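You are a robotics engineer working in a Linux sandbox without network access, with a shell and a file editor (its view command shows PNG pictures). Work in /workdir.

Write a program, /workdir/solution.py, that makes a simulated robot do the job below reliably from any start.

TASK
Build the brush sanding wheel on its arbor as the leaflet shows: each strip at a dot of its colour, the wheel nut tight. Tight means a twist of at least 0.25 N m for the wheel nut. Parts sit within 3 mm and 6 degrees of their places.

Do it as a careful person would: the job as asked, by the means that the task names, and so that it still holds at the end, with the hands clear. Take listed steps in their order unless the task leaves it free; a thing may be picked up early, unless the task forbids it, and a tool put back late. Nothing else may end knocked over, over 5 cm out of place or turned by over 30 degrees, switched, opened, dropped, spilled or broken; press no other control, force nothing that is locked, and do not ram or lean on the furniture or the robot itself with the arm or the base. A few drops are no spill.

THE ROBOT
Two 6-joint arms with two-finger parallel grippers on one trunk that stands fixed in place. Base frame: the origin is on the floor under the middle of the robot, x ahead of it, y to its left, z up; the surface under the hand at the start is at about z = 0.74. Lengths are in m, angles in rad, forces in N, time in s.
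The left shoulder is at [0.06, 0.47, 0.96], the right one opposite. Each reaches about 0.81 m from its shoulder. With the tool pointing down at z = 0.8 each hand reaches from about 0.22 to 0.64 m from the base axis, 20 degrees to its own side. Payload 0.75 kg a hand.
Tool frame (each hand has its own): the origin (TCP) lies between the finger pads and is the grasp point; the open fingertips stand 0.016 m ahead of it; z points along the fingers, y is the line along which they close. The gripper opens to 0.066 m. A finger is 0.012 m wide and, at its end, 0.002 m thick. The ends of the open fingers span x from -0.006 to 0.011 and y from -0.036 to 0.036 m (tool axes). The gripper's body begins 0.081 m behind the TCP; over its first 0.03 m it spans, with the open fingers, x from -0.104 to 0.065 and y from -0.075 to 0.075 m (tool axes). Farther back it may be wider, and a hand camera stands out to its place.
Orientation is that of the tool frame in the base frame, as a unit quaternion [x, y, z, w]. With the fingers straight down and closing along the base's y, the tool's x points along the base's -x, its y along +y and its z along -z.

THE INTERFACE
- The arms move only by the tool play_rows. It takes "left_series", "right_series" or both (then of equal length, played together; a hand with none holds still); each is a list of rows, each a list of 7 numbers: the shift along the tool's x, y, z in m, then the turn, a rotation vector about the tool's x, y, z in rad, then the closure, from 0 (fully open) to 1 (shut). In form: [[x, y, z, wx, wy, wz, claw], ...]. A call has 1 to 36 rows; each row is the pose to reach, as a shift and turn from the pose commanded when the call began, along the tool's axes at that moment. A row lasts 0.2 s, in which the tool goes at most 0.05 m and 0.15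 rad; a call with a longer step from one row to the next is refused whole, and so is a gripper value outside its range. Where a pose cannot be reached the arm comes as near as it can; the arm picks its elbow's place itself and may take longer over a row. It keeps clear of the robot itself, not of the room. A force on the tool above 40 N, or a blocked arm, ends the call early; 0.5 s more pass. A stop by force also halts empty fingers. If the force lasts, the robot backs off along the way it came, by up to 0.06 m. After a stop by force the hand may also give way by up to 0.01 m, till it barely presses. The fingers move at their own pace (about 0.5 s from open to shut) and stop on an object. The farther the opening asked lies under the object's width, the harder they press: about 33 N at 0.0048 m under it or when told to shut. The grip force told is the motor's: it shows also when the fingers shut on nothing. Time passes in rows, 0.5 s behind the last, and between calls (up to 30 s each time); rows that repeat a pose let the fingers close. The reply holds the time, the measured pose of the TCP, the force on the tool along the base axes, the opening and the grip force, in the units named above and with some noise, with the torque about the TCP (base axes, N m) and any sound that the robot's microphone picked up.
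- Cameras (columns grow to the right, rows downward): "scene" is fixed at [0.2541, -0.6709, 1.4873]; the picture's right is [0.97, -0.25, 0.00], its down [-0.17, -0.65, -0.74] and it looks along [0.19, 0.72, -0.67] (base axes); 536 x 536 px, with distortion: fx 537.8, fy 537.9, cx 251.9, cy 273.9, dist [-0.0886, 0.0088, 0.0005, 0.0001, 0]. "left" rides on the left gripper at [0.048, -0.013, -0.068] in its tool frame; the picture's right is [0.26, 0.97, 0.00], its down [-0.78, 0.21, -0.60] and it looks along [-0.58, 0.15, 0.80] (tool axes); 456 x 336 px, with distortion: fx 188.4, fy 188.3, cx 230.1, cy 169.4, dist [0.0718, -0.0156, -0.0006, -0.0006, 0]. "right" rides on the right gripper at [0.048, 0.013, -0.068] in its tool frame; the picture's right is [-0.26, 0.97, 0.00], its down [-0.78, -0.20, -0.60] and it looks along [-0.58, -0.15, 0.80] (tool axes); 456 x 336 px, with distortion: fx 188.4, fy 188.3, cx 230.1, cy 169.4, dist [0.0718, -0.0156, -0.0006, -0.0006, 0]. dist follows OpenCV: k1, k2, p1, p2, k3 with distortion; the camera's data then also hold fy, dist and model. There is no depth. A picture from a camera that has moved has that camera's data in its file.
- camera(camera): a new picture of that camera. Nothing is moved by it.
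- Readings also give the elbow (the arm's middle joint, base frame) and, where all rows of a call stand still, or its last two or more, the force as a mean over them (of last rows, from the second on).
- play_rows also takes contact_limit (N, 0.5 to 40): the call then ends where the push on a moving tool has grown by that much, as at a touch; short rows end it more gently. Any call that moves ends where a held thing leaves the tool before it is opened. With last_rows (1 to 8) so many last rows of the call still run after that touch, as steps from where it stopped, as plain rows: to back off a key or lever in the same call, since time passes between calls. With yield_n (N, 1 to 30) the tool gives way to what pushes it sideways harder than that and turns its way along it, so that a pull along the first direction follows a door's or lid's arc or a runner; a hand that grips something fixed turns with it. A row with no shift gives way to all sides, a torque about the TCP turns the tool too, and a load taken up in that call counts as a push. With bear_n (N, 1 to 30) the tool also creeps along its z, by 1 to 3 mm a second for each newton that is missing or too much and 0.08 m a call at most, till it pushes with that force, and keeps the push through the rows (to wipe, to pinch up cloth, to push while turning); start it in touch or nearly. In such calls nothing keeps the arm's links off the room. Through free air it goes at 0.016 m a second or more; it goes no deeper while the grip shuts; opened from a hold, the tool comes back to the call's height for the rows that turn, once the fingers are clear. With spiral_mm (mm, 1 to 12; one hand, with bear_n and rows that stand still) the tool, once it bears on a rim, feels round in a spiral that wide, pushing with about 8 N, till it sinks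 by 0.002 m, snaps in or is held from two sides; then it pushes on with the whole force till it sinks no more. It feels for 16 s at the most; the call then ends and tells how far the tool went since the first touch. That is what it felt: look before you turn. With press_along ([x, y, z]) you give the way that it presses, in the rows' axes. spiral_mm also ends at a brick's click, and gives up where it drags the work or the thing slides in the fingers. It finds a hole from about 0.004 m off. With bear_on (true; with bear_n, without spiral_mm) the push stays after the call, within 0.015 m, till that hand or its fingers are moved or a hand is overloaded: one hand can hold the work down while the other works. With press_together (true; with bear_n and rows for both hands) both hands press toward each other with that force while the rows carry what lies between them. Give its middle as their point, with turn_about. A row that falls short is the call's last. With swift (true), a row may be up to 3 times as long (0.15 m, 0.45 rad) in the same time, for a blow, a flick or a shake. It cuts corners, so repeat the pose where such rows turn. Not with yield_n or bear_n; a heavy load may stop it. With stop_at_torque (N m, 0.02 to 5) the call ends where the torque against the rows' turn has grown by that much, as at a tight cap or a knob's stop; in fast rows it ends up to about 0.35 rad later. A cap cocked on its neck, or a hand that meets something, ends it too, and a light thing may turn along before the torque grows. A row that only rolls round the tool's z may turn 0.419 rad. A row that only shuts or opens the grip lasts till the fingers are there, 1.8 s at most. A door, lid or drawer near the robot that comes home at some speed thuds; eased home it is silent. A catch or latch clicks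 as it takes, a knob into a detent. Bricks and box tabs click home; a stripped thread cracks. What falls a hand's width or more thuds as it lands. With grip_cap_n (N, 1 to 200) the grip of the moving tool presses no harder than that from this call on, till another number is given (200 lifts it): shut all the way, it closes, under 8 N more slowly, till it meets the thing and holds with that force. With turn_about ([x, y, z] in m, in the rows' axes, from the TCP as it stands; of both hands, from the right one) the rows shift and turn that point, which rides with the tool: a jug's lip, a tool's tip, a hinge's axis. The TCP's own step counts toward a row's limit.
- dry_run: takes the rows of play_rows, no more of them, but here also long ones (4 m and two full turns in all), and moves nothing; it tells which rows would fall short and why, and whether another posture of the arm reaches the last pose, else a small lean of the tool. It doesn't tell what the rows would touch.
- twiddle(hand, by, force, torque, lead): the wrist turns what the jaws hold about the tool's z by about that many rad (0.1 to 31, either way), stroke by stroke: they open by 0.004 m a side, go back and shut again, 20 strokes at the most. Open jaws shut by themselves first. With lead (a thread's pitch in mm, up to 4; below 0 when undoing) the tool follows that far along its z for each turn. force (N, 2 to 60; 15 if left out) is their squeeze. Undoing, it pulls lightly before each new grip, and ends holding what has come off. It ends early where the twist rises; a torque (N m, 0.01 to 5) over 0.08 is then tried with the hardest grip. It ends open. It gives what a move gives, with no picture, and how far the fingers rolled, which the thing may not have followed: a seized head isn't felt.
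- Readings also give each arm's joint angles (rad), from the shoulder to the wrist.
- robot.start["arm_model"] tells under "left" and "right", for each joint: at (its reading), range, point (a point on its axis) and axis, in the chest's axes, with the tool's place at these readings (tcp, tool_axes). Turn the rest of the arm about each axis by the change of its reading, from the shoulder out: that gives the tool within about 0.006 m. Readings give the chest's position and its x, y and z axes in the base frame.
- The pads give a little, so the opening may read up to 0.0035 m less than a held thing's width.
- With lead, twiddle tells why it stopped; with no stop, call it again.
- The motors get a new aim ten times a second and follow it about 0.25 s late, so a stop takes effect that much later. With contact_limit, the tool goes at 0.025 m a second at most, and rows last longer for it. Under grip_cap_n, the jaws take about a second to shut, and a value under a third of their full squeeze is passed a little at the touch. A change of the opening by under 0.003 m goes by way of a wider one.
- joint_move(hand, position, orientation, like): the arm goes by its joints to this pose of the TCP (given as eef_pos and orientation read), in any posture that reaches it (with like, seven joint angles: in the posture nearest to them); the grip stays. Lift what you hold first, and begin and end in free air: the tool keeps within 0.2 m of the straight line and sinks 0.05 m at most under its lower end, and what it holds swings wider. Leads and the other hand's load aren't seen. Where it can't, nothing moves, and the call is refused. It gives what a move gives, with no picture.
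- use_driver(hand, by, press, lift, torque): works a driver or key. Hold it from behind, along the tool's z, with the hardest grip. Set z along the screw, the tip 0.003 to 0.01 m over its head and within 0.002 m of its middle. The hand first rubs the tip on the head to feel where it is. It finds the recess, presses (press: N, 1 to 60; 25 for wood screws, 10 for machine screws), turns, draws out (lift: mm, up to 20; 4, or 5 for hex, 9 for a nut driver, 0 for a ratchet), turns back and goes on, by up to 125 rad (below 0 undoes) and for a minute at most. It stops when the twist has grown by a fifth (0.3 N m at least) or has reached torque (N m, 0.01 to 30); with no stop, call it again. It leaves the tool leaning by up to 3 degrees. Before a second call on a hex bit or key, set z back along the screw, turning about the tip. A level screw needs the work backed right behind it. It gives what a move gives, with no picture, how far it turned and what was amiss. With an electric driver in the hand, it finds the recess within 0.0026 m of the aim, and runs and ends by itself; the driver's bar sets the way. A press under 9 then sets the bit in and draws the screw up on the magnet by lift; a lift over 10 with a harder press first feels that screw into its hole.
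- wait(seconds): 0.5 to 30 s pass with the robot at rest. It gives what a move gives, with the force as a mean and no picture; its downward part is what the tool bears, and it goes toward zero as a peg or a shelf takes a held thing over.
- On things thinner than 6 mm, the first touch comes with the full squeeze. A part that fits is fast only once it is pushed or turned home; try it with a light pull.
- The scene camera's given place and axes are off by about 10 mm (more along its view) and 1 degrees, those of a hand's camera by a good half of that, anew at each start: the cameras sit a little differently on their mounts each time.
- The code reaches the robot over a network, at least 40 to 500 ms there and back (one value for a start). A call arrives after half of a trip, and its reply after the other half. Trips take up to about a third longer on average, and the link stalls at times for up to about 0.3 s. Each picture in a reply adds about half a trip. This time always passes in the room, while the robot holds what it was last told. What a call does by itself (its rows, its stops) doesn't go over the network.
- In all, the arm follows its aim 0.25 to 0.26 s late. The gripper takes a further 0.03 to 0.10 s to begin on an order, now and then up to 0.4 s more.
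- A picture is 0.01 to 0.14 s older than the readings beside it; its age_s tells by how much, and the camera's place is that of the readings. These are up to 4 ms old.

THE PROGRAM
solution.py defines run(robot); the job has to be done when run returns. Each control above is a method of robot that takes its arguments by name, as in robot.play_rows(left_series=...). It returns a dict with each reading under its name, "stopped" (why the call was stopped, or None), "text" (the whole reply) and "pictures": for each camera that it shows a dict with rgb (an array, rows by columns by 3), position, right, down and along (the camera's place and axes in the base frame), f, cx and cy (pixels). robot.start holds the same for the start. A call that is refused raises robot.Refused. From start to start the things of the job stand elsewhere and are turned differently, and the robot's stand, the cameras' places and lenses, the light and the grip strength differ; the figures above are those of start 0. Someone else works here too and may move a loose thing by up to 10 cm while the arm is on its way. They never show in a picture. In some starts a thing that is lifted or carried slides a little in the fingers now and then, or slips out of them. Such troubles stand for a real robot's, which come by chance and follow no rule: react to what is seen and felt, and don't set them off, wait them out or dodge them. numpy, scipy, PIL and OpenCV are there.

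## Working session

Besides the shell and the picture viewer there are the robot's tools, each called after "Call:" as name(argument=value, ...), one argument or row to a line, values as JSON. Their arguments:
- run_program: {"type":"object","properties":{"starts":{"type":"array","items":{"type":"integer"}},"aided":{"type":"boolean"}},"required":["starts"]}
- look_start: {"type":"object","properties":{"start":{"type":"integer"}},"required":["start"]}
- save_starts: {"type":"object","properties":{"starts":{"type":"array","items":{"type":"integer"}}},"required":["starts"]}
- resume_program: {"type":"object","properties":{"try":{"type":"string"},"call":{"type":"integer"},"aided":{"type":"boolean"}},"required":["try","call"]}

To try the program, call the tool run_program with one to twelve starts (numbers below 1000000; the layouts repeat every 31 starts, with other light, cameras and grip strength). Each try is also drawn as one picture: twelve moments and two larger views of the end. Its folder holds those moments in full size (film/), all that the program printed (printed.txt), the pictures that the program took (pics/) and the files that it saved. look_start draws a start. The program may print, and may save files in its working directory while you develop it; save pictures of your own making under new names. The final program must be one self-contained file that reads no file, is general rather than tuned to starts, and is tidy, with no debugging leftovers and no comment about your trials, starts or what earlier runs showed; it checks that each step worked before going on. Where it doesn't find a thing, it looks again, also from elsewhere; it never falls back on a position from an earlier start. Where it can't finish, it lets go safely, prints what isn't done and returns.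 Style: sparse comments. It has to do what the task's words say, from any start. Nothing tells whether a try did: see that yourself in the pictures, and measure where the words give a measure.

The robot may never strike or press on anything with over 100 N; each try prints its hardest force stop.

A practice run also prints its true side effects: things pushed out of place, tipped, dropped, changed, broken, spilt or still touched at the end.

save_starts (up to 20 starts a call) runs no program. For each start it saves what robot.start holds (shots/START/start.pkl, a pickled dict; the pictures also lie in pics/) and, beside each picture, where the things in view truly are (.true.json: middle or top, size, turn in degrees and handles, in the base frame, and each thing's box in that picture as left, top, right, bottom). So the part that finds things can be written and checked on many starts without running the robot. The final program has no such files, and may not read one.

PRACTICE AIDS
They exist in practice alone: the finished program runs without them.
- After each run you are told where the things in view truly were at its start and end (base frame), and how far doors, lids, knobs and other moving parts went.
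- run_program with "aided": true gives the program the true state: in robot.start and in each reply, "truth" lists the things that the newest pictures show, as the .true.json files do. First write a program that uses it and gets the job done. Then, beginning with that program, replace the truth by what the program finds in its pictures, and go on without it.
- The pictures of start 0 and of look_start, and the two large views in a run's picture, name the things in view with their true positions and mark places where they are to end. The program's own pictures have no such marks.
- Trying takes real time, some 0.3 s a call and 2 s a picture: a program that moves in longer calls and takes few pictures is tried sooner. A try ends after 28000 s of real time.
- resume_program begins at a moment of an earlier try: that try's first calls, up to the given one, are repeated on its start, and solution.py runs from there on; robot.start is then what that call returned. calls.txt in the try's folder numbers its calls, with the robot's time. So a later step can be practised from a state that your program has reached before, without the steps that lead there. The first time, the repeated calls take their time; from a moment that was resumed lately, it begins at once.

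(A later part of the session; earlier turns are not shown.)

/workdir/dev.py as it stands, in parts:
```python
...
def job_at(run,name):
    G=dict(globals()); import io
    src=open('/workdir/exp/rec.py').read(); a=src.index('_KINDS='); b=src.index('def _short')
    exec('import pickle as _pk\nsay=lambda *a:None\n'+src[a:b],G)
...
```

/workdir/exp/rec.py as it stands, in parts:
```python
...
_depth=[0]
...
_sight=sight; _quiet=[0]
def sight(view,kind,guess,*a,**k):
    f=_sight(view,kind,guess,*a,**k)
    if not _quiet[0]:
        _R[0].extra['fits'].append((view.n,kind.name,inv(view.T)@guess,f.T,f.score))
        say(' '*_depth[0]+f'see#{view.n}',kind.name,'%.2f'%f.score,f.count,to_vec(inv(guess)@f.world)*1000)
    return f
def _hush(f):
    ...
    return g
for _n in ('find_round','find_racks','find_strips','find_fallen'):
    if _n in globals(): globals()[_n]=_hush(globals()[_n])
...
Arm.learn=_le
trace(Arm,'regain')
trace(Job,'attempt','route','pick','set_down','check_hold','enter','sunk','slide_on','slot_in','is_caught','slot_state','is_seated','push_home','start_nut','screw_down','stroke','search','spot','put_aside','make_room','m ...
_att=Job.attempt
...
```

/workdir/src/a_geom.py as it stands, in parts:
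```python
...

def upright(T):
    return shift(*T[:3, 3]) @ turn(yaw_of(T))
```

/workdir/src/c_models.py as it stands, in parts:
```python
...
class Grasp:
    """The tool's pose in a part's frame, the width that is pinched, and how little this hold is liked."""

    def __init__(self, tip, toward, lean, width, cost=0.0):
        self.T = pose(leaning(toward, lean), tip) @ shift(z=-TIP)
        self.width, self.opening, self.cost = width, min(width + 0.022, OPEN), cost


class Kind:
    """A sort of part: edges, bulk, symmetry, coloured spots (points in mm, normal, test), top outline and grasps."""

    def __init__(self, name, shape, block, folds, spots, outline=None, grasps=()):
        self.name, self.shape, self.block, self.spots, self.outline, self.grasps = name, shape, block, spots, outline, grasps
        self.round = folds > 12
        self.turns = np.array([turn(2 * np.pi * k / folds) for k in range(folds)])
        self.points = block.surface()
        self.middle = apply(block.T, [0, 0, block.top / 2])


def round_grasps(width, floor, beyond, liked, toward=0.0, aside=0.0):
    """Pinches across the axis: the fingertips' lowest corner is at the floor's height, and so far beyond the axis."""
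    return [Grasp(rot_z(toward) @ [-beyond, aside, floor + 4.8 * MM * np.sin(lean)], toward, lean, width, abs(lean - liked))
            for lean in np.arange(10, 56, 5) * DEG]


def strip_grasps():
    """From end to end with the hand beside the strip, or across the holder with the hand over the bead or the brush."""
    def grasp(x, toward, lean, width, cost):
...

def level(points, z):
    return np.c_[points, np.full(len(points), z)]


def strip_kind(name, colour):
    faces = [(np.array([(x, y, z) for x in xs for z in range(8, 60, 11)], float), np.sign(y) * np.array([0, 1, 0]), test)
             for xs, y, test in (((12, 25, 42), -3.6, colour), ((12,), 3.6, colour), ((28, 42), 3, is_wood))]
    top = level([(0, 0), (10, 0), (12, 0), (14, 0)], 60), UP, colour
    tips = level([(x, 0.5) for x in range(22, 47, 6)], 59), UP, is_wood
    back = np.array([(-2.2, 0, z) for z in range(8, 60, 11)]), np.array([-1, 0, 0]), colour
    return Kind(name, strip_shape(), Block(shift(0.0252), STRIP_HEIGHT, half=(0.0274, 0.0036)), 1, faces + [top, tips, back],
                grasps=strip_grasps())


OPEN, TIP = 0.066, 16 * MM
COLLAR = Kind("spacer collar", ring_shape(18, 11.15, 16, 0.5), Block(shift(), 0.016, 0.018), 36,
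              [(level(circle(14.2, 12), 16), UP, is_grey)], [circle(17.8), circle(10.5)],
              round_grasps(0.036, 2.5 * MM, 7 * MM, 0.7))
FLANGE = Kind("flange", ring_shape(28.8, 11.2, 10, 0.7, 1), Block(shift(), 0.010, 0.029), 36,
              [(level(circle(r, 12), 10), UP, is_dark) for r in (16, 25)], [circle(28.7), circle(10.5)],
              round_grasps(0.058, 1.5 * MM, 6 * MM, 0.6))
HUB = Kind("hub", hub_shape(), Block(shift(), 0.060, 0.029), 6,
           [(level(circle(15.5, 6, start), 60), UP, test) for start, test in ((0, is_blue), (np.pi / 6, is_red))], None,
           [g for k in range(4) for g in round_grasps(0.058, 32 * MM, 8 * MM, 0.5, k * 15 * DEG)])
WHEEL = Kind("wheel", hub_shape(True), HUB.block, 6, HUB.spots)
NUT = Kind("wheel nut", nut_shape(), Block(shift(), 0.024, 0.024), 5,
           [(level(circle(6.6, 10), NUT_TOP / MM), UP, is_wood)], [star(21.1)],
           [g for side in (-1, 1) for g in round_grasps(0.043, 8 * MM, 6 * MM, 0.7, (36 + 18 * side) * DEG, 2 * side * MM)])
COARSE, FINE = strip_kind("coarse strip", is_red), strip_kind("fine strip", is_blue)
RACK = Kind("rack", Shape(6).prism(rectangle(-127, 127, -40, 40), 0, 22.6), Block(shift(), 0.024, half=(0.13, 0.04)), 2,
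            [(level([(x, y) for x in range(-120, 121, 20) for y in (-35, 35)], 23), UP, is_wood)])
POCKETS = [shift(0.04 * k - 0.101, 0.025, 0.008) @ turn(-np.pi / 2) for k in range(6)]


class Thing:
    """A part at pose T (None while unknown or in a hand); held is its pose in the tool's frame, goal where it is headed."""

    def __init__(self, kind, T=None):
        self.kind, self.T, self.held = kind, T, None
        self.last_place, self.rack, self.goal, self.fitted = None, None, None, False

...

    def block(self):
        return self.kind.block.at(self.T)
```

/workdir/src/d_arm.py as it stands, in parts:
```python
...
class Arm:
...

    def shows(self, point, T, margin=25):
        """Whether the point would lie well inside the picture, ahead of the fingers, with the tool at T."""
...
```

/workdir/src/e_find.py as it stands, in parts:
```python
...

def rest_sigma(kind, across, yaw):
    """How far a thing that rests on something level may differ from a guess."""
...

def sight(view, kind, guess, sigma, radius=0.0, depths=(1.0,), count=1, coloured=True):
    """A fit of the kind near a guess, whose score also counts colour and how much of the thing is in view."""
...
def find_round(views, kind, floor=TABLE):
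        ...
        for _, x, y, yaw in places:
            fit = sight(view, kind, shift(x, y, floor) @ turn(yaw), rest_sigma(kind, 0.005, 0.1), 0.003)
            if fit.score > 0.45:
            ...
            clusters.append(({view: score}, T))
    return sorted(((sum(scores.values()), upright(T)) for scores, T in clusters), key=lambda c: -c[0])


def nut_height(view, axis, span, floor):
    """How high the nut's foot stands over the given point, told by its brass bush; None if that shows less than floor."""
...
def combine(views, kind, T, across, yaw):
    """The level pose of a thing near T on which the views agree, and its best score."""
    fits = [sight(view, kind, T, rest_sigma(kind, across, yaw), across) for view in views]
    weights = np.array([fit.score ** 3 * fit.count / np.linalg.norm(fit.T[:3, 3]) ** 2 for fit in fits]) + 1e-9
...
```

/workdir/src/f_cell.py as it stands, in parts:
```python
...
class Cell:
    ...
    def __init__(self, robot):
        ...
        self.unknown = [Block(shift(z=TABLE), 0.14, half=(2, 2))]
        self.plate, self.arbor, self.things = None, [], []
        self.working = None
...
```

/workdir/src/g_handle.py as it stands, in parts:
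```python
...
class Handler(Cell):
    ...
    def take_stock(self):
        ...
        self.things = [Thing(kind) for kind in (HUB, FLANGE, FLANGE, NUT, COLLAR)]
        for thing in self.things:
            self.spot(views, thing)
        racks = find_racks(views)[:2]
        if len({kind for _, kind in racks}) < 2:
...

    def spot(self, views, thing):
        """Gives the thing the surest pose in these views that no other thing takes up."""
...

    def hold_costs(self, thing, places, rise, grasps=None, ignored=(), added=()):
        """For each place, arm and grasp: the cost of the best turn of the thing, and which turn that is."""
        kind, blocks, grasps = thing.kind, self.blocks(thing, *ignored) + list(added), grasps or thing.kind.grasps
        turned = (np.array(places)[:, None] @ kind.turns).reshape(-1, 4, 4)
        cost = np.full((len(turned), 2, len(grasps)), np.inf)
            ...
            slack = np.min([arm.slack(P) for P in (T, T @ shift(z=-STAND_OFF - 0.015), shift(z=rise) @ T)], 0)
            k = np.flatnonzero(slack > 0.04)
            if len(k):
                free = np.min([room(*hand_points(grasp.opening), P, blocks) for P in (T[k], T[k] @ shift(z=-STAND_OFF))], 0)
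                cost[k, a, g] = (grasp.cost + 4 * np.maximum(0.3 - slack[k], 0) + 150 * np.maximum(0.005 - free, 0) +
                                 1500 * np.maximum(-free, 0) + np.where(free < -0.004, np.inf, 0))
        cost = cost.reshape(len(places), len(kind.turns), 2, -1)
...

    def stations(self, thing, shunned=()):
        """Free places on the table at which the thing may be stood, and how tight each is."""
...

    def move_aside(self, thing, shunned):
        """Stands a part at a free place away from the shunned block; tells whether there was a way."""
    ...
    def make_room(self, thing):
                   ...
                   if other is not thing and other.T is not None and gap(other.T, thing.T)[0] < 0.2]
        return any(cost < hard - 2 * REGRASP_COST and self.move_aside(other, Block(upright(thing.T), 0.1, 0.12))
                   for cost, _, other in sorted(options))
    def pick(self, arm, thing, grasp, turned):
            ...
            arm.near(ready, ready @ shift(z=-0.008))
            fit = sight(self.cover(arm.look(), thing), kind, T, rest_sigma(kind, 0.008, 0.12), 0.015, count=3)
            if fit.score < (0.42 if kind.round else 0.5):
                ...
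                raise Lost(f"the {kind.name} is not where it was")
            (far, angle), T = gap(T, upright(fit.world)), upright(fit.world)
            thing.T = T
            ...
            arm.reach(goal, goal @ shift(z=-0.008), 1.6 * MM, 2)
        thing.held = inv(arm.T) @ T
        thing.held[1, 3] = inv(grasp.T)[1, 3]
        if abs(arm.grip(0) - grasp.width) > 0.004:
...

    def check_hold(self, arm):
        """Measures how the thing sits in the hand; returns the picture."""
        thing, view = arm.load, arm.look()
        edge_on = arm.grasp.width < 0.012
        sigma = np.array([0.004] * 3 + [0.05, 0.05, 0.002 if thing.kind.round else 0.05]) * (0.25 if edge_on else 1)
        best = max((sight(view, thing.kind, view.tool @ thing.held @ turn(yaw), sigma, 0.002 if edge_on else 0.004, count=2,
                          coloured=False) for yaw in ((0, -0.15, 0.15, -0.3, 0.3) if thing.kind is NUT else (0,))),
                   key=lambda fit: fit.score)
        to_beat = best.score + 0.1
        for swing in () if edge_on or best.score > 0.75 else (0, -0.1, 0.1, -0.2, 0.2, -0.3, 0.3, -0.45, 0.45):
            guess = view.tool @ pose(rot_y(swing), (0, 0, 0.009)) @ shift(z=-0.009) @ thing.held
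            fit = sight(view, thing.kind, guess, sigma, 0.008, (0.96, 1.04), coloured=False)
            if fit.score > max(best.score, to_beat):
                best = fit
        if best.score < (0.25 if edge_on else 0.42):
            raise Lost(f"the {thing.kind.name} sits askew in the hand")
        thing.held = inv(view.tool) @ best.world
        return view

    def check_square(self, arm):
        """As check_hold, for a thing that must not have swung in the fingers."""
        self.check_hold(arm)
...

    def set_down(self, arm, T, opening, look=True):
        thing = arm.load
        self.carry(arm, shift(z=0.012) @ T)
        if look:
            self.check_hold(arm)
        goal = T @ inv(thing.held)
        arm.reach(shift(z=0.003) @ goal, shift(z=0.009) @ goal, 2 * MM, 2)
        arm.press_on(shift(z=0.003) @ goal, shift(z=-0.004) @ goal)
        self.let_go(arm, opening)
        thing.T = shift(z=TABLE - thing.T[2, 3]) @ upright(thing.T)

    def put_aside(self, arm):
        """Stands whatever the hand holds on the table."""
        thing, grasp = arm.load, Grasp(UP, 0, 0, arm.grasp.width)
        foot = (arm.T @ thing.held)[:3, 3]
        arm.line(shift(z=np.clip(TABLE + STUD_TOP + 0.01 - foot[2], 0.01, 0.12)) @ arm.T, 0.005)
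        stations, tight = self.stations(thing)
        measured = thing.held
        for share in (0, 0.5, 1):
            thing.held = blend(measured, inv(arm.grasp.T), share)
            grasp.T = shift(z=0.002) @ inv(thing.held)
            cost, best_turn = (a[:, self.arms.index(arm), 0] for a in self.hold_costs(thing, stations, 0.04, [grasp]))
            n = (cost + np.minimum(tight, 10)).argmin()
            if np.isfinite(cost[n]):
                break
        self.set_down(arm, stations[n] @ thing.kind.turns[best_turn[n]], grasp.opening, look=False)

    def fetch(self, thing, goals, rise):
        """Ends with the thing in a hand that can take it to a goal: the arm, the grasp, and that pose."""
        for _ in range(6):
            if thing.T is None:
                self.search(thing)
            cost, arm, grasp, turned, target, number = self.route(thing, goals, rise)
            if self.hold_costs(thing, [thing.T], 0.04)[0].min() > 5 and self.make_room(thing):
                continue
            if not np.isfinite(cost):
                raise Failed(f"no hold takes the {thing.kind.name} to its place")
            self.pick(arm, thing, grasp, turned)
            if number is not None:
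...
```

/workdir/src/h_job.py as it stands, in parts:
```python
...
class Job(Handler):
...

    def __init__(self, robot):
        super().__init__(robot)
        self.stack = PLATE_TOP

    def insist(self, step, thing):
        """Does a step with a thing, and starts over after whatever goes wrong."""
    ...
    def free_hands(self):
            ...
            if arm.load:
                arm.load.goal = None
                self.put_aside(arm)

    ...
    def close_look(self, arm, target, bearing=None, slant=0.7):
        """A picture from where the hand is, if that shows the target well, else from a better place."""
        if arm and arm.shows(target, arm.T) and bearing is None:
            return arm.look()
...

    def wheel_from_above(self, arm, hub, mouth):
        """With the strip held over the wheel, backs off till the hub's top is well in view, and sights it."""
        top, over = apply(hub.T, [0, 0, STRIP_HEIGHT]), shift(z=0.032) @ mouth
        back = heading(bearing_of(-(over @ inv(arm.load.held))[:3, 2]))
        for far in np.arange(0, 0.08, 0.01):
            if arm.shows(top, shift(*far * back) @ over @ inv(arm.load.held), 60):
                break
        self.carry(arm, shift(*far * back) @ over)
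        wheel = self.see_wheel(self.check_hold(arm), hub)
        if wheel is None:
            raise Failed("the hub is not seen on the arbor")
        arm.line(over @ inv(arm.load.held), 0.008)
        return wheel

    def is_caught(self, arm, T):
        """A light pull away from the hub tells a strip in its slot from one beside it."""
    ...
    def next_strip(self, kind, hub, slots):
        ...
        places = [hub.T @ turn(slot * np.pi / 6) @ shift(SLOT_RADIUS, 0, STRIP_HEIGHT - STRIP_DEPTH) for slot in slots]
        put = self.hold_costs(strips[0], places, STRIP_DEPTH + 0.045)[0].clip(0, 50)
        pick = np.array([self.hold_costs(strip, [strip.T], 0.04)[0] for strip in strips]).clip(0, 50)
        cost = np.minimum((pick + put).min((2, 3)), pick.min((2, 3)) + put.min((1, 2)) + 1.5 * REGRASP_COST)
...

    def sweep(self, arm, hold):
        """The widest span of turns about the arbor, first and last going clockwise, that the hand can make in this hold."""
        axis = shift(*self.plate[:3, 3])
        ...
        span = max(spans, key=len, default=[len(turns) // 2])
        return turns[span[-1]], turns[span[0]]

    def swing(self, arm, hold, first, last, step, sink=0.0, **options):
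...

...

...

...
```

```bash
cd /workdir && cp -r src src_020 && python3 - <<'E'
s=open('src/a_geom.py').read()
s=s.replace('''def upright(T):
    return shift(*T[:3, 3]) @ turn(yaw_of(T))''','''def righting(up):
    """The least rotation that makes this direction point up."""
    axis = np.cross(up, UP)
    return to_pose(np.r_[0, 0, 0, unit(axis) * np.arctan2(np.linalg.norm(axis), up[2])])''')
open('src/a_geom.py','w').write(s)

s=open('src/c_models.py').read()
old=s[s.index('class Kind:'):s.index('def round_grasps')]
new='''class Kind:
    """A sort of part: edges, bulk, symmetry, coloured spots (points in mm, normal, test), top outline and grasps."""

    def __init__(self, name, shape, block, folds, spots, outline=None, grasps=()):
        self.name, self.shape, self.block, self.spots, self.outline, self.grasps = name, shape, block, spots, outline, grasps
        self.round = folds > 12
        self.turns = np.array([turn(2 * np.pi * k / folds) for k in range(folds)])
        self.points = block.surface()
        self.middle = apply(block.T, [0, 0, block.top / 2])
        self.rests = [shift(-self.middle[0])]

    def settled(self, T):
        """T turned about the thing's middle into the way of resting that it is near to, if any."""
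        up = max((T[:3, :3] @ rest[2, :3] for rest in self.rests), key=lambda up: up[2])
        middle = apply(T, self.middle)
        return shift(*middle) @ righting(up) @ shift(*-middle) @ T if up[2] > 0.985 else T


'''
s=s.replace(old,new)
old=s[s.index('def strip_grasps'):s.index('OPEN, TIP =')]
new='''def level(points, z):
    return np.c_[points, np.full(len(points), z)]


class StripKind(Kind):
    """A brush strip, which stands on its foot or lies on either face."""

    def __init__(self, name, colour):
        faces = [(np.array([(x, y, z) for x in xs for z in range(8, 60, 11)], float), np.sign(y) * np.array([0, 1, 0]), test)
                 for xs, y, test in (((12, 25, 42), -3.6, colour), ((12,), 3.6, colour), ((28, 42), 3, is_wood))]
        top = level([(0, 0), (10, 0), (12, 0), (14, 0)], 60), UP, colour
        tips = level([(x, 0.5) for x in range(22, 47, 6)], 59), UP, is_wood
        back = np.array([(-2.2, 0, z) for z in range(8, 60, 11)]), np.array([-1, 0, 0]), colour
        super().__init__(name, strip_shape(), Block(shift(0.0252), STRIP_HEIGHT, half=(0.0274, 0.0036)), 1,
                         faces + [top, tips, back], grasps=self.standing_grasps())
        self.colour, self.lying_grasps = colour, self.flat_grasps()
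        self.rests += [pose(rot_x(side * np.pi / 2), 0.0035 * UP) @ shift(*-self.middle) for side in (-1, 1)]

    @staticmethod
    def standing_grasps():
        """From end to end with the hand beside the strip, or across the holder with the hand over the bead or the brush."""
        def grasp(x, toward, lean, width, cost):
            return Grasp(np.array([x, 0, 0.051]) + 0.009 * leaning(toward, lean)[:, 2], toward, lean, width, cost)

        leans = np.arange(10, 56, 5) * DEG
        return ([grasp(0.0252, side * np.pi / 2, lean, 0.0535, abs(lean - 0.5) + 3 * max(lean - 0.75, 0))
                 for side in (-1, 1) for lean in leans] +
                [grasp(0.012, toward, lean, 0.0063, cost + abs(lean - 0.5) + 4 * max(lean - 0.75, 0))
                 for toward, cost in ((np.pi, 2.6), (0, 3.5)) for lean in leans])

    @staticmethod
    def flat_grasps():
        """From end to end, with the fingertips down at the face that the strip lies on."""
        return [Grasp(np.array([0.0252, side * (4.8 * abs(np.cos(lean)) - 3.2) * MM, z]), side * np.pi / 2, lean, 0.0535,
                      1 + abs(lean - 1.1) + 30 * (0.044 - z), press=4 * MM)
                for side in (-1, 1) for lean in np.array([56, 63, 70, 80, 95, 110, 125, 140]) * DEG for z in (0.044, 0.02)]

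    @staticmethod
    def skin():
        """Points on a strip about its middle, their normals times their areas, and which lie on bristles."""
        half, points, normals = np.array([27.4, 3.3, 30]) * MM, [], []
        for axis, side in itertools.product(range(3), (-1, 1)):
            ticks = [[side] if k == axis else [0] if k == 1 else np.arange(-5, 6, 2) / 6 for k in range(3)]
            face = list(itertools.product(*ticks))
            points += face
            normals += [np.eye(3)[axis] * side * 4 * half.prod() / half[axis] / len(face)] * len(face)
        points, normals = np.array(points) * half, np.array(normals)
        return points, normals, (points[:, 0] > -0.008) & (normals[:, 1] >= 0)


'''
s=s.replace(old,new)
s=s.replace('strip_kind("coarse strip", is_red), strip_kind("fine strip", is_blue)','StripKind("coarse strip", is_red), StripKind("fine strip", is_blue)')
s=s.replace('''    """The tool's pose in a part's frame, the width that is pinched, and how little this hold is liked."""

    def __init__(self, tip, toward, lean, width, cost=0.0):
        self.T = pose(leaning(toward, lean), tip) @ shift(z=-TIP)
        self.width, self.opening, self.cost = width, min(width + 0.022, OPEN), cost''','''    """The tool's pose in a part's frame, the width pinched, how little the hold is liked, and how far to press down."""

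    def __init__(self, tip, toward, lean, width, cost=0.0, press=0.0):
        self.T = pose(leaning(toward, lean), tip) @ shift(z=-TIP)
        self.width, self.opening, self.cost, self.press = width, min(width + 0.022, OPEN), cost, press''')
s=s.replace('''    def block(self):
        return self.kind.block.at(self.T)''','''    def block(self):
        return self.kind.block.at(self.T)

    def fallen(self):
        return self.kind in (COARSE, FINE) and tilt_of(self.T) > 0.3

    def grasps(self):
        return self.kind.grasps + self.kind.lying_grasps if self.T is not None and self.fallen() else self.kind.grasps''')
open('src/c_models.py','w').write(s)

s=open('src/d_arm.py').read()
old=s[s.index('    def shows'):s.index('    def aim')]
new='''    def shows(self, points, T):
        """The share of the points that would lie well inside the picture, clear of fingers and load, with the tool at T."""
        P = apply(self.mount @ inv(T), np.atleast_2d(points))
        u, v = (P[:, :2] / np.maximum(P[:, 2:], 1e-3) * self.lens[0] + self.lens[1]).T
        ok = (0.04 < P[:, 2]) & (P[:, 2] < 0.2) & (25 < v) & (v < self.lens[1][1]) & (25 < u) & (u < 2 * self.lens[1][0] - 25)
        if self.load:
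            F = inv(self.mount @ self.load.held)
            ok &= ~hidden(apply(F, P), F[:3, 3], self.load.kind.shape.solids, 2 * MM)
        return ok.mean()

'''
s=s.replace(old,new)
open('src/d_arm.py','w').write(s)

s=open('src/e_find.py').read()
old=s[s.index('def rest_sigma'):s.index('def sight')]
new='''def rest_sigma(kind, T, across, yaw, tilt=0.015):
    """How far a thing that rests on something level may differ from the guess T, as an information matrix."""
    axes = adjoint(pose(T[:3, :3]) @ shift(*-kind.middle * [1, 1, 0]))
    return axes.T @ np.diag(np.array([across, across, 0.1 * tilt, tilt, tilt, 0.002 if kind.round else yaw]) ** -2.0) @ axes


'''
s=s.replace(old,new)
s=s.replace('''            fit = sight(view, kind, shift(x, y, floor) @ turn(yaw), rest_sigma(kind, 0.005, 0.1), 0.003)''','''            T = shift(x, y, floor) @ turn(yaw)
            fit = sight(view, kind, T, rest_sigma(kind, T, 0.005, 0.1), 0.003)''')
s=s.replace("upright(T)) for scores, T in clusters)","kind.settled(T)) for scores, T in clusters)")
s=s.replace("rest_sigma(kind, across, yaw), across)","rest_sigma(kind, T, across, yaw), across)")
s=s.replace('''def nut_height(''','''def silhouette(view, blocks):
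    mask = np.zeros(view.valid.shape, np.uint8)
    for block in blocks:
        P = apply(inv(view.T), block.surface())
        if (P[:, 2] > 0.02).sum() > 2:
            corners = view.project(P[P[:, 2] > 0.02]).clip(-3000, 3000).astype(np.int32)
            cv2.fillConvexPoly(mask, cv2.convexHull(corners), 1)
    return cv2.dilate(mask, np.ones((7, 7), np.uint8)) > 0


def strip_evidence(view, kind, alike, others):
    """How much each pixel speaks for a strip's colour and for its bristles. alike: known blocks that may show that colour."""
    rgb, same = view.soft / view.white, silhouette(view, alike)
    known = same | silhouette(view, others)
    against = np.where(known, -0.3, -1.0)
    layers = np.stack([np.where(kind.colour(rgb), ~same, against), np.where(is_wood(rgb), ~known, against)], -1)
    return cv2.GaussianBlur((layers * view.free()[..., None]).astype(np.float32), (0, 0), 1.2)


def find_strip(views, kind, alike, others):
    """Likely poses of a strip in any attitude: a random search for the pose that covers most of its colours in all views."""
    random, (points, normals, bristles) = np.random.default_rng(0), kind.skin()
    evidence = [strip_evidence(view, kind, alike, others) for view in views]

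    def merit(R, p):
        P, N, total = points @ R.swapaxes(1, 2) + p[:, None], normals @ R.swapaxes(1, 2), 0
        for view, layers in zip(views, evidence):
            ray = view.T[:3, 3] - P
            far = np.linalg.norm(ray, axis=-1)
            layer = view.sample(layers, view.project(-ray @ view.T[:3, :3]))
            area = np.maximum((ray * N).sum(-1), 0) / far / np.maximum(far, 0.2) ** 2
            total = total + (area * np.where(bristles, layer[..., 1], layer[..., 0])).sum(1)
        return total - 10 * np.maximum(TABLE - 0.001 - P[..., 2].min(1), 0)

    seeds = []
    for view, layers in zip(views, evidence):
        pixels = np.argwhere(layers[..., 0] > 0.6)[:, ::-1]
        for z in (0.004, 0.004, 0.03, 0.06, 0.1) if len(pixels) else ():
            seeds += list(view.on_plane(pixels[random.integers(len(pixels), size=min(len(pixels), 400))], TABLE + z))
    seeds = np.array([p for p in seeds if 0.15 < p[0] < 0.9 and abs(p[1]) < 0.65])
    if not len(seeds):
        return []
    p = seeds[random.integers(len(seeds), size=6000)] + random.normal(size=(6000, 3)) * [0.01, 0.01, 0]
    yaws = Rotation.from_rotvec(random.uniform(0, 2 * np.pi, (6000, 1)) * UP).as_matrix()
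    R = yaws @ np.array([rest[:3, :3] for rest in kind.rests])[np.where(p[:, 2] < TABLE + 0.01, random.integers(1, 3, 6000), 0)]
    tumbled = (p[:, 2] > TABLE + 0.01) & (random.random(6000) < 0.6)
    R[tumbled] = Rotation.from_quat(random.normal(size=(6000, 4))).as_matrix()[tumbled]
    score = merit(R, p)
    for count, spread in zip(np.geomspace(60, 6, 20).astype(int), np.geomspace(1, 0.1, 20)):
        k = np.argsort(-score)[:count]
        noise = random.normal(size=(count, 40, 6)) * spread * (random.random((count, 40, 6)) < 0.6)
        noise[:, 0] = 0
        R = Rotation.from_rotvec(0.3 * noise[..., :3].reshape(-1, 3)).as_matrix() @ np.repeat(R[k], 40, 0)
        p = (p[k, None] + 0.009 * noise[..., 3:]).reshape(-1, 3)
        score = merit(R, p)
        k = score.reshape(count, 40).argmax(1) + 40 * np.arange(count)
        R, p, score = R[k], p[k], score[k]
    k = score.argmax()
    return [pose(R[k] @ rot_x(flip) @ rot_y(quarter), p[k]) @ shift(*-kind.middle)
            for flip in (0, np.pi) for quarter in np.arange(4) * np.pi / 2 if score[k] > 0.01]


def confirm(views, kind, guesses):
    """The mean score and pose of the guess whose edges and colours fit the three nearest views best."""
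    results = [(0.0, None)]
    for T in guesses:
        middle = apply(T, kind.middle)
        near = sorted((view for view in views if view.sees(apply(inv(view.T), [middle]))[0]),
                      key=lambda view: np.linalg.norm(view.T[:3, 3] - middle))[:3]
        for across, angle in ((0.004, 0.1), (0.002, 0.05)) if near else ():
            T = kind.settled(T)
            fits = [sight(view, kind, T, rest_sigma(kind, T, across, angle, angle / 3), across) for view in near]
            scores = np.array([fit.score for fit in fits])
            T = T @ to_pose(np.average([to_vec(inv(T) @ fit.world) for fit in fits], axis=0, weights=scores ** 3 + 1e-9))
        if near:
            results.append(((scores.mean() + scores.max()) / 2, kind.settled(T)))
    return max(results, key=lambda result: result[0])


def nut_height(''')
open('src/e_find.py','w').write(s)
E
cat > meas26.py <<'E'
from pk import *
job=job_at('020_start28','f12'); L,arms=cal('020_start28')
strip=min(job.loose(FINE),key=lambda t:t.T[0,3]); strip.T=None
for ns in ((82,83,84),(81,82,83,84)):
    views=[mkview(arms,L['pics'][n]) for n in ns]
    alike=[t.block() for t in job.things if t.T is not None and t.kind in(FINE,HUB)]+[job.leaflet]+job.arbor
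    others=job.blocks()[1:]
    t0=time.time(); G=find_strip(views,FINE,alike,others); t1=time.time(); sc,T=confirm(views,FINE,G); print(t1-t0,time.time()-t1)
    print(apply(G[0],FINE.middle),G[0][:3,:3]); print(sc,apply(T,FINE.middle),T[:3,:3])
    print([round(confirm(views,FINE,[g])[0],2) for g in G])
ims=[draw(v,[(FINE.shape,inv(v.T)@T)],1) for v in views[1:]]+[(np.dstack([e[...,0],e[...,1],e[...,1]*0])*127+128).astype(np.uint8) for v in views[1:] for e in [strip_evidence(v,FINE,alike,others)]]
sheet(ims,3,'v/a.png')
E
python3 meas26.py
```

```text
0.6667520999908447 0.7616293430328369
[ 0.393 -0.002  0.745] [[ 0.002  0.04   0.999]
 [-0.998  0.07  -0.001]
 [-0.07  -0.997  0.04 ]]
0.705517849138158 [ 0.394 -0.002  0.743] [[ 0.016  0.     1.   ]
 [-1.     0.     0.016]
 [-0.    -1.     0.   ]]
[np.float64(0.71), np.float64(0.39), np.float64(0.37), np.float64(0.36), np.float64(0.59), np.float64(0.27), np.float64(0.3), np.float64(0.29)]
0.8695907592773438 0.8159201145172119
[ 0.393 -0.002  0.743] [[ 0.027  0.006  1.   ]
 [-0.999  0.032  0.027]
 [-0.032 -0.999  0.007]]
0.7732159165149584 [ 0.394 -0.003  0.742] [[ 0.011  0.     1.   ]
 [-1.     0.     0.011]
 [-0.    -1.     0.   ]]
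[np.float64(0.77), np.float64(0.36), np.float64(0.27), np.float64(0.39), np.float64(0.65), np.float64(0.31), np.float64(0.2), np.float64(0.28)]
```

View /workdir/v/a.png

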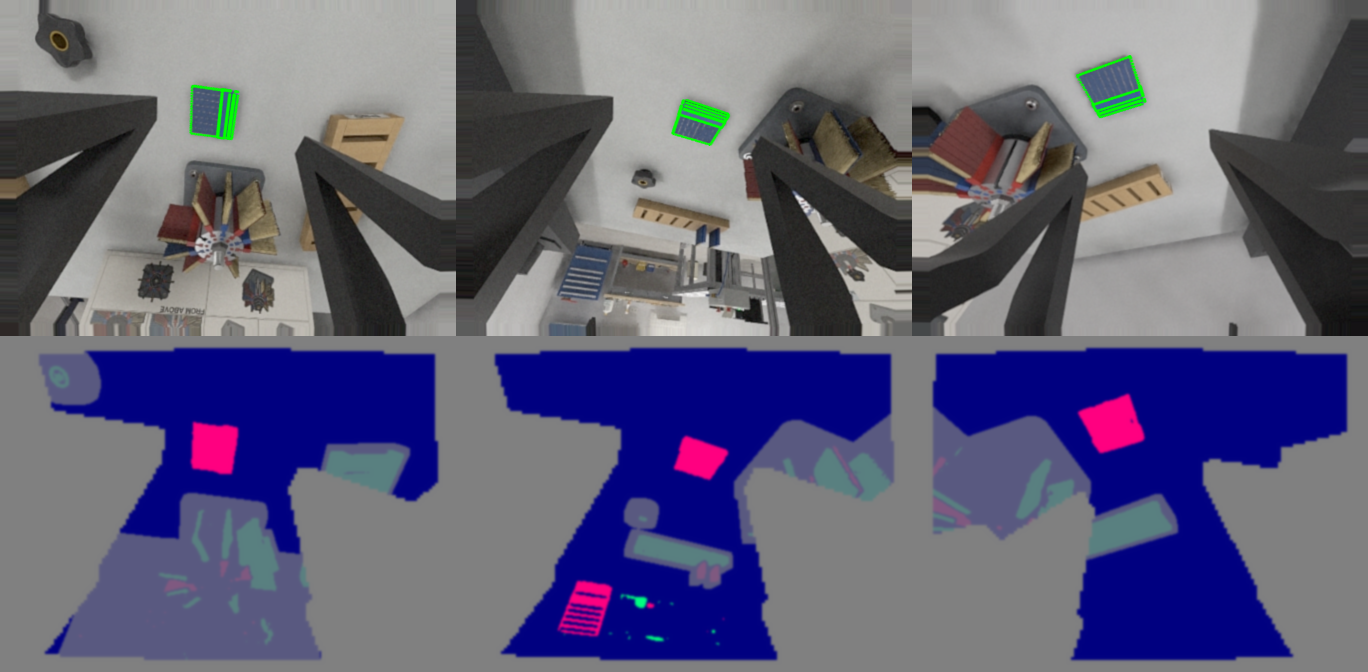

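```bash
cd /workdir && python3 - <<'E'
s=open('src/e_find.py').read()
old=s[s.index("    k = score.argmax()\n    return [pose(R[k]"):s.index('def confirm')]
new='''    best, p = score.max(), p[score.argmax()]
    R = np.array([R[score.argmax()] @ rot_x(flip) @ rot_y(k * np.pi / 2) for flip in (0, np.pi) for k in range(4)])
    score = merit(R, np.tile(p + 0.002 * UP, (8, 1)))
    return [pose(turned, p) @ shift(*-kind.middle) for turned in R[score > 0.7 * score.max()] if best > 0.01]


'''
s=s.replace(old,new)
s=s.replace("return total - 10 * np.maximum(TABLE - 0.001 - P[..., 2].min(1), 0)","return total - 3 * np.maximum(TABLE - 0.002 - P[..., 2].min(1), 0)")
open('src/e_find.py','w').write(s)

s=open('src/f_cell.py').read()
s=s.replace("self.plate, self.arbor, self.things = None, [], []","self.plate, self.arbor, self.things, self.stack = None, [], [], PLATE_TOP")
open('src/f_cell.py','w').write(s)

s=open('src/g_handle.py').read()
s=s.replace('''        for thing in self.things:
            self.spot(views, thing)
''','''        for thing in self.things:
            thing.T = self.spot_round(views, thing.kind, [0])[1]
''')
old=s[s.index('    def spot(self'):s.index('    def hold_costs')]
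new='''    def spot_round(self, views, kind, floors):
        """The score and pose of the surest upright thing on one of these levels that is not a known one."""
        others = self.blocks(*self.unknown)
        found = [(score, T) for floor in floors for score, T in find_round(views, kind, TABLE + floor)
                 if score > 0.5 and min(block.distance(apply(T, kind.middle)) for block in others) > 0.003]
        return max(found, key=lambda option: option[0], default=(0, None))

    def follow_rack(self, views, rack):
        """Takes up a shift of a rack, with the strips in it."""
        parts = [rack] + [thing for thing in self.things if thing.rack is rack and thing.T is not None]
        moves = [np.eye(4)] + [T @ inv(rack.T) for T, _ in find_racks(views) if gap(T, rack.T)[0] < 0.13]
        scores = [np.mean([painted(views, part.kind, move @ part.T) for part in parts]) for move in moves]
        if max(scores) > scores[0] + 0.25:
            for part in parts:
                part.T = moves[np.argmax(scores)] @ part.T

    def spot(self, views, thing):
        """Gives the thing its pose in these views, if they show it."""
        kind = thing.kind
        if kind in (COARSE, FINE):
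            if thing.rack:
                self.follow_rack(views, thing.rack)
            alike = [other.block() for other in self.things if other.T is not None and other.kind in (kind, HUB)]
            guesses = find_strip(views, kind, alike + self.arbor + [self.leaflet], self.blocks(*self.unknown)[1:])
            score, T = confirm([self.cover(view) for view in views], kind, guesses)
        else:
            heights = np.arange(self.stack, STUD_TOP, 0.007) if kind is not NUT else ()
            score, T = confirm(views, kind, [self.plate @ shift(z=height) for height in heights])
            if score < 0.55:
                score, T = self.spot_round(views, kind, [0, PLATE_RIM, RACK.block.top] + [self.stack] * (self.stack > 0.09))
        thing.T = T if score > 0.4 else None
        return thing.T is not None

    def search(self, thing):
        """Looks for a thing round its last place, then all over the table."""
        views, centre = [], thing.last_place
        self.unknown = [Block(shift(z=TABLE), 0.075, half=(2, 2))]
        try:
            if centre is not None:
                views = self.look_round(centre)
            if not (views and self.spot(views, thing)) and not self.spot(views + self.overview(0.26, 0.4), thing):
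                raise Failed(f"the {thing.kind.name} is not found")
            found = thing.T
            if centre is None or np.linalg.norm((found[:3, 3] - centre)[:2]) > 0.12:
                thing.lose()
                if not self.spot(self.look_round(found[:3, 3]), thing):
                    thing.T = found
        finally:
            self.unknown = []

    def look_round(self, place):
        return [self.look_at(np.r_[place[:2], TABLE + 0.02], 0.23, None, bearing, slant)
                for bearing, slant in ((np.pi, 0.2), (np.pi / 2, 0.6), (-np.pi / 2, 0.6))]

'''
s=s.replace(old,new)
s=s.replace("grasps or thing.kind.grasps\n","grasps or thing.grasps()\n")
s=s.replace("k = np.flatnonzero(slack > 0.04)","k = np.flatnonzero(slack > -0.025)")
s=s.replace('''                cost[k, a, g] = (grasp.cost + 4 * np.maximum(0.3 - slack[k], 0) + 150 * np.maximum(0.005 - free, 0) +
                                 1500 * np.maximum(-free, 0) + np.where(free < -0.004, np.inf, 0))''','''                strain = 4 * np.maximum(0.3 - slack[k], 0) + (slack[k] < 0.04) * (3 - 30 * slack[k])
                squeeze = 150 * np.maximum(0.005 - free, 0) + 1500 * np.maximum(-free, 0)
                cost[k, a, g] = np.where(free < -0.004, np.inf, grasp.cost + strain + squeeze)''')
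old=s[s.index('    def stations'):s.index('    def move_aside')]
new='''    def stations(self, thing, shunned=(), lying=False):
        """Free places on the table at which the thing may be put down, and how tight each is."""
        spots = np.array([(x, y, TABLE) for x in np.arange(0.33, 0.5, 0.02) for y in np.arange(-0.3, 0.33, 0.02)])
        free = np.min([block.distance(spots + 0.005 * UP) for block in self.blocks(thing) + list(shunned)], 0)
        chosen = []
        for k in np.argsort(-np.minimum(free, 0.075) + 0.02 * np.abs(spots[:, 1]) + 0.05 * np.abs(spots[:, 0] - 0.37)):
            if len(chosen) < 8 and all(np.linalg.norm(spots[k] - spots[j]) > 0.07 for j in chosen):
                chosen.append(k)
        ways = [turn(yaw) @ thing.kind.rests[0] for yaw in np.arange(0, 359 / len(thing.kind.turns), 15) * DEG]
        ways += [turn(yaw) @ rest for rest in thing.kind.rests[1:] for yaw in np.arange(0, 359, 45) * DEG if lying]
        return ([shift(*spots[k]) @ way for k in chosen for way in ways],
                np.repeat(np.where(free[chosen] > 0.04, 40 * np.maximum(0.075 - free[chosen], 0), np.inf), len(ways)))

    def route(self, thing, goals, rise):
        """The next move: its cost, arm and grasp, the turn at the pick, where the thing goes, and the goal's number if it is one."""
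        pick, pick_turn = self.hold_costs(thing, [thing.T], 0.04)
        put, put_turn = self.hold_costs(thing, goals, rise)
        put[:, :, len(thing.kind.grasps):] = np.inf
        places = list(goals)
        if not (pick + put).min() < pick.min() + put.min() + REGRASP_COST:
            stations, tight = self.stations(thing, lying=thing.fallen())
            at, at_turn = self.hold_costs(thing, stations, 0.04)
            direct = put
            for _ in range(3):
                onward = (at + put.min(0)).min((1, 2)) + REGRASP_COST + tight
                put = np.r_[direct, at + onward[:, None, None]]
            places, put_turn = places + stations, np.r_[put_turn, at_turn]
        n, a, g = np.unravel_index((pick + put).argmin(), put.shape)
        turns = thing.kind.turns
        return ((pick + put)[n, a, g], self.arms[a], thing.grasps()[g], turns[pick_turn[0, a, g]],
                places[n] @ turns[put_turn[n, a, g]], n if n < len(goals) else None)

'''
s=s.replace(old,new)
s=s.replace("Block(upright(thing.T), 0.1, 0.12)","Block(shift(*thing.T[:2, 3], TABLE), 0.1, 0.12)")
s=s.replace("rest_sigma(kind, 0.008, 0.12), 0.015, count=3)","rest_sigma(kind, T, 0.008, 0.12), 0.015, count=3)")
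s=s.replace("(far, angle), T = gap(T, upright(fit.world)), upright(fit.world)","(far, angle), T = gap(T, fit.world), kind.settled(fit.world)")
s=s.replace('''        thing.held = inv(arm.T) @ T
''','''        if grasp.press:
            arm.press_on(goal, shift(z=-grasp.press) @ goal)
        thing.held = inv(arm.T) @ T
''')
old=s[s.index('    def check_hold'):s.index('    def check_square')]
new='''    def check_hold(self, arm):
        """Measures how the thing sits in the hand, where it may have slid down or swung; returns the picture."""
        thing, view, options = arm.load, arm.look(), []
        kind, edge_on, expected = thing.kind, arm.grasp.width < 0.012, view.tool @ thing.held
        sigma = np.array([0.004] * 3 + [0.04, 0.04, 0.002 if kind.round else 0.04]) * (0.25 if edge_on else 1)
        drops = [drop for drop in (0, 0.006, 0.012) if drop < kind.block.top / 2]
        yaws = (0, -0.15, 0.15, -0.3, 0.3) if kind is NUT else (0,)
        for swings in ((0,), (-0.12, 0.12, -0.25, 0.25, -0.42, 0.42)):
            for swing, drop, yaw in itertools.product(swings, drops, yaws):
                swung = view.tool @ pose(rot_y(swing), (0, 0, 0.009)) @ shift(z=-0.009) @ thing.held
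                fit = sight(view, kind, shift(z=-drop) @ swung @ turn(yaw), sigma, 0.002 if edge_on else 0.005, count=2, coloured=False)
                options.append((fit.score - 0.3 * tilt_of(inv(expected) @ fit.world) - 3 * drop - 0.05 * (swing != 0), fit))
            merit, best = max(options, key=lambda option: option[0])
            if edge_on or merit > 0.72:
                break
        if best.score < (0.25 if edge_on else 0.42):
            raise Lost(f"the {kind.name} sits askew in the hand")
        thing.held = inv(view.tool) @ best.world
        return view

'''
s=s.replace(old,new)
old=s[s.index('    def set_down'):s.index('    def fetch')]
new='''    def set_down(self, arm, T, opening, look=True):
        thing = arm.load
        self.carry(arm, shift(z=0.022) @ T)
        if look:
            self.check_hold(arm)
        goal = T @ inv(thing.held)
        arm.line(shift(z=0.012) @ goal, 0.005)
        arm.reach(shift(z=0.004) @ goal, shift(z=0.01) @ goal, 2 * MM, 2)
        arm.press_on(shift(z=0.004) @ goal, shift(z=-0.004) @ goal)
        self.let_go(arm, opening)
        thing.T = shift(*(apply(thing.T, thing.kind.middle) - apply(T, thing.kind.middle))[:2]) @ T

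    def lift_out(self, arm):
        """Lifts the held thing over the arbor's height; tells whether it came along."""
        start = arm.T
        rise = np.clip(TABLE + STUD_TOP + 0.01 - (start @ arm.load.held)[2, 3], 0.02, 0.12)
        with contextlib.suppress(Stopped):
            arm.line(shift(z=rise) @ start, 0.004)
        return arm.T[2, 3] - start[2, 3] > 0.4 * rise

    def put_aside(self, arm):
        """Puts whatever the hand holds on the table; what is stuck is let go where it is."""
        thing, grasp = arm.load, Grasp(UP, 0, 0, arm.grasp.width)
        if not self.lift_out(arm):
            return self.let_go(arm, grasp.opening)
        thing.goal = None
        stations, tight = self.stations(thing, lying=arm.grasp.press > 0)
        measured = thing.held
        for share in (0, 0.5, 1):
            thing.held = blend(measured, inv(arm.grasp.T), share)
            grasp.T = shift(z=0.002) @ inv(thing.held)
            cost, best_turn = (a[:, self.arms.index(arm), 0] for a in self.hold_costs(thing, stations, 0.04, [grasp]))
            n = (cost + np.minimum(tight, 10)).argmin()
            if np.isfinite(cost[n]):
                break
        self.set_down(arm, stations[n] @ thing.kind.turns[best_turn[n]], grasp.opening, look=False)

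'''
s=s.replace(old,new)
open('src/g_handle.py','w').write(s)

s=open('src/h_job.py').read()
s=s.replace('''    def __init__(self, robot):
        super().__init__(robot)
        self.stack = PLATE_TOP

''','')
s=s.replace('''                arm.load.goal = None
                self.put_aside(arm)''','''                self.put_aside(arm)''')
s=s.replace("arm.shows(target, arm.T) and bearing","arm.shows(target, arm.T) > 0 and bearing")
old=s[s.index('    def wheel_from_above'):s.index('    def is_caught')]
new='''    def wheel_from_above(self, arm, hub, mouth):
        """With the strip held over the wheel, moves aside till the hub's top is well in view, and sights it."""
        top, over = apply(hub.T, level(circle(SLOT_RADIUS, 12), STRIP_HEIGHT)), shift(z=0.032) @ mouth
        tool = over @ inv(arm.load.held)
        moves = [shift(*far * heading(bearing_of(-tool[:3, 2])) + aside * mouth[:3, 0] + up * UP)
                 for far in np.arange(-0.02, 0.08, 0.01) for aside in (0, 0.015, 0.03) for up in (0, 0.015)]
        move = max(moves, key=lambda M: min(arm.shows(top, M @ tool), 0.85) - 5 * np.linalg.norm(M[:3, 3]) - (arm.slack(M @ tool) < 0.03))
        self.carry(arm, move @ over)
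        wheel = self.see_wheel(self.check_hold(arm), hub)
        arm.line(over @ inv(arm.load.held), 0.008)
        return hub.T if wheel is None else wheel

'''
s=s.replace(old,new)
s=s.replace("put = self.hold_costs(strips[0], places, STRIP_DEPTH + 0.045)[0]","put = self.hold_costs(strips[0], places, STRIP_DEPTH + 0.045, kind.grasps)[0]")
s=s.replace("self.hold_costs(strip, [strip.T], 0.04)[0] for strip in strips","self.hold_costs(strip, [strip.T], 0.04, kind.grasps)[0] for strip in strips")
s=s.replace('''    def sweep(self, arm, hold):
        """The widest span of turns about the arbor, first and last going clockwise, that the hand can make in this hold."""''','''    def sweep(self, arm, hold, most):
        """First and last turn about the arbor of a clockwise stroke that the hand can make in this hold."""''')
s=s.replace('''        return turns[span[-1]], turns[span[0]]
''','''        spare = max(turns[span[-1]] - turns[span[0]] - most, 0) / 2
        return turns[span[-1]] - spare, turns[span[0]] + spare
''')
s=s.replace('''        except Stopped as stop:
            if "torque" not in str(stop):
                raise
            return True
''','''        except Stopped as stop:
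            return "torque" in str(stop)
''')
old=s[s.index('    def start_nut'):s.index('    def screw_down')]
new='''    def start_nut(self, nut):
        top = shift(*self.plate[:3, 3]) @ shift(z=STUD_TOP)
        arm, _, _ = self.fetch(nut, [top, top @ turn(18 * DEG)], 0.03)
        nut.goal = shift(z=self.stack - STUD_TOP) @ top
        for peck in PECKS:
            self.carry(arm, shift(z=0.016) @ top @ turn(self.sweep(arm, shift(z=STUD_TOP) @ inv(nut.held), 1.0)[0]))
            self.check_square(arm)
            hold = shift(z=STUD_TOP - 0.008) @ inv(nut.held)
            first, last = self.sweep(arm, hold, 1.0)
            goal = top @ shift(*1.5 * MM * peck) @ turn(first) @ inv(nut.held)
            arm.reach(shift(z=0.005) @ goal, shift(z=0.011) @ goal, 0.8 * MM, 5, nut.held[:3, 3])
            arm.press_on(shift(z=0.005) @ goal, shift(z=-0.008) @ goal)
            pressed = self.sunk(arm, top)
            self.stroke(arm, hold, first, last)
            if max(pressed, self.sunk(arm, top)) > 2.5 * MM:
                return self.let_go(arm, OPEN)
            self.swing_back(arm, shift(z=0.004) @ hold, first)
            if not self.lift_out(arm):
                return self.let_go(arm, OPEN)
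        raise Failed("the wheel nut does not go onto the stud")

'''
s=s.replace(old,new)
s=s.replace("-np.diff(self.sweep(o[0], shift(z=height) @ o[1]))[0])","-np.diff(self.sweep(o[0], shift(z=height) @ o[1], np.pi))[0])")
s=s.replace('''        first, last = self.sweep(arm, shift(z=height) @ pinch)
        last = max(last, first - 2.5)
''','''        first, last = self.sweep(arm, shift(z=height) @ pinch, 2.2)
''')
open('src/h_job.py','w').write(s)
s=open('exp/rec.py').read()
s=s.replace("('find_round','find_racks','find_strips','find_fallen')","('find_round','find_racks','confirm')").replace("'make_room','move_aside')","'make_room','move_aside','lift_out')")
s=s.replace('''def sight(view,kind,guess,*a,**k):
    f=_sight(view,kind,guess,*a,**k)
    if not _quiet[0]:
        _R[0].extra['fits'].append((view.n,kind.name,inv(view.T)@guess,f.T,f.score))
''','''def sight(view,kind,guess,*a,**k):
    f=_sight(view,kind,guess,*a,**k)
    if not _quiet[0]:
        _R[0].extra['fits'].append((view.n,kind.name,inv(view.T)@guess,f.T,f.score))
        if _R[0].tag=='check_hold': return f
''')
s=s.replace("trace(Arm,'regain')","""_ch=Job.check_hold
def _c(s,arm):
    h=arm.load.held; n=len(_R[0].extra['fits'])
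    try: return _ch(s,arm)
    finally:
        F=_R[0].extra['fits'][n:]
        if arm.load: say(' '*_depth[0]+'held#%d'%F[0][0],len(F),'best %.2f'%max(f[4] for f in F),to_vec(inv(h)@arm.load.held)*1000)
Job.check_hold=_c
_sp=Job.spot
def _s(s,v,t):
    r=_sp(s,v,t); say(' '*_depth[0]+'spotted',len(v),t.T is not None and (apply(t.T,t.kind.middle)*1000,'up',t.T[2,:3]*10,'x',t.T[:3,0]*10)); return r
Job.spot=_s
trace(Arm,'regain')""")
open('exp/rec.py','w').write(s)
E
grep -n "upright\|twisted\|rest_sigma" src/*.py; python3 build.py full && python3 mock2.py 14 && tail -4 /tmp/x_start14/out.txt | cut -c1-150; grep -c checkpoint /tmp/x_start14/out.txt
cat > meas27.py <<'E'
from dev import *
job=job_at('020_start28','f12'); strip=min(job.loose(FINE),key=lambda t:t.T[0,3]); hub=[t for t in job.things if t.kind is HUB][0]
goal=hub.T@turn(8*np.pi/6)@shift(SLOT_RADIUS,0,STRIP_HEIGHT-STRIP_DEPTH)
for x,y in ((0.39,0),(0.3,0.1),(0.6,-0.18),(0.62,0.4)):
  for yaw in range(0,360,60):
    strip.T=shift(x,y,TABLE)@turn(yaw*DEG)@FINE.rests[1+yaw//60%2]; t0=time.time()
    c,arm,g,_,T,n=job.route(strip,[goal],0.07)
    print(x,y,yaw,'%.1f'%c,arm.side,'lean',round(np.arccos(-g.T[2,2])/DEG),'z %.0f'%(apply(g.T,[0,0,TIP])[2]*1000),apply(T,FINE.middle),'up',T[2,:3].round(),'%.1fs'%(time.time()-t0))
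E
python3 meas27.py
```

```text
src/b_edges.py:109:        """Edges of an upright prism: t(op), b(ottom), s(ides). A clockwise outline is a hole."""
src/e_find.py:98:def rest_sigma(kind, T, across, yaw, tilt=0.015):
src/e_find.py:130:    """Poses of upright things of a round kind, the surest first."""
src/e_find.py:143:            fit = sight(view, kind, T, rest_sigma(kind, T, 0.005, 0.1), 0.003)
src/e_find.py:228:            fits = [sight(view, kind, T, rest_sigma(kind, T, across, angle, angle / 3), across) for view in near]
src/e_find.py:249:    fits = [sight(view, kind, T, rest_sigma(kind, T, across, yaw), across) for view in views]
src/g_handle.py:32:        """The score and pose of the surest upright thing on one of these levels that is not a known one."""
src/g_handle.py:159:            fit = sight(self.cover(arm.look(), thing), kind, T, rest_sigma(kind, T, 0.008, 0.12), 0.015, count=3)
PRINT Trying again: the wheel nut is not in its place.
 ! Failed the wheel nut could not be fitted
PRINT Not finished: the wheel nut could not be fitted. Still to be fitted: wheel nut.
real 94 cpu 94 robot 1546.7999999999988
17
0.39 0 0 11.2 left lean 63 z 20 [0.45 0.32 0.77] up [0. 0. 1.] 11.1s
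0.39 0 60 12.3 left lean 110 z 44 [0.33  0.06  0.743] up [0. 1. 0.] 10.4s
0.39 0 120 5.6 right lean 63 z 44 [0.37 0.   0.77] up [0. 0. 1.] 11.2s
0.39 0 180 11.2 left lean 63 z 20 [0.45 0.32 0.77] up [0. 0. 1.] 11.3s
0.39 0 240 12.3 left lean 110 z 44 [0.33  0.06  0.743] up [ 0. -1.  0.] 10.8s
0.39 0 300 5.4 right lean 63 z 44 [0.37 0.   0.77] up [0. 0. 1.] 11.0s
0.3 0.1 0 5.9 left lean 63 z 44 [0.37 0.   0.77] up [0. 0. 1.] 11.2s
0.3 0.1 60 5.5 left lean 70 z 44 [0.45 0.32 0.77] up [0. 0. 1.] 11.3s
0.3 0.1 120 11.7 left lean 95 z 44 [0.33  0.06  0.743] up [ 0. -1.  0.] 10.7s
0.3 0.1 180 5.9 left lean 63 z 44 [0.45 0.32 0.77] up [0. 0. 1.] 10.8s
0.3 0.1 240 5.5 left lean 70 z 44 [0.45 0.32 0.77] up [0. 0. 1.] 10.6s
0.3 0.1 300 11.7 left lean 95 z 44 [0.33  0.06  0.743] up [0. 1. 0.] 10.8s
0.6 -0.18 0 13.9 right lean 125 z 44 [0.37  0.    0.743] up [ 0. -1.  0.] 10.9s
0.6 -0.18 60 13.8 right lean 125 z 44 [0.37  0.    0.743] up [0. 1. 0.] 10.8s
0.6 -0.18 120 inf left lean 10 z 42 [ 0.503 -0.017  0.845] up [0. 0. 1.] 10.3s
0.6 -0.18 180 13.9 right lean 125 z 44 [0.37  0.    0.743] up [0. 1. 0.] 10.9s
0.6 -0.18 240 13.8 right lean 125 z 44 [0.37  0.    0.743] up [ 0. -1.  0.] 10.9s
0.6 -0.18 300 inf left lean 10 z 42 [ 0.503 -0.017  0.845] up [0. 0. 1.] 10.4s
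0.62 0.4 0 5.9 left lean 63 z 44 [0.37 0.   0.77] up [0. 0. 1.] 10.7s
0.62 0.4 60 12.2 left lean 110 z 44 [0.33  0.06  0.743] up [0. 1. 0.] 11.1s
0.62 0.4 120 5.1 left lean 63 z 44 [0.37 0.   0.77] up [0. 0. 1.] 10.6s
0.62 0.4 180 5.9 left lean 63 z 44 [0.45 0.32 0.77] up [0. 0. 1.] 10.9s
0.62 0.4 240 12.2 left lean 110 z 44 [0.33  0.06  0.743] up [ 0. -1.  0.] 11.1s
0.62 0.4 300 5.1 left lean 63 z 44 [0.45 0.32 0.77] up [0. 0. 1.] 11.1s
```

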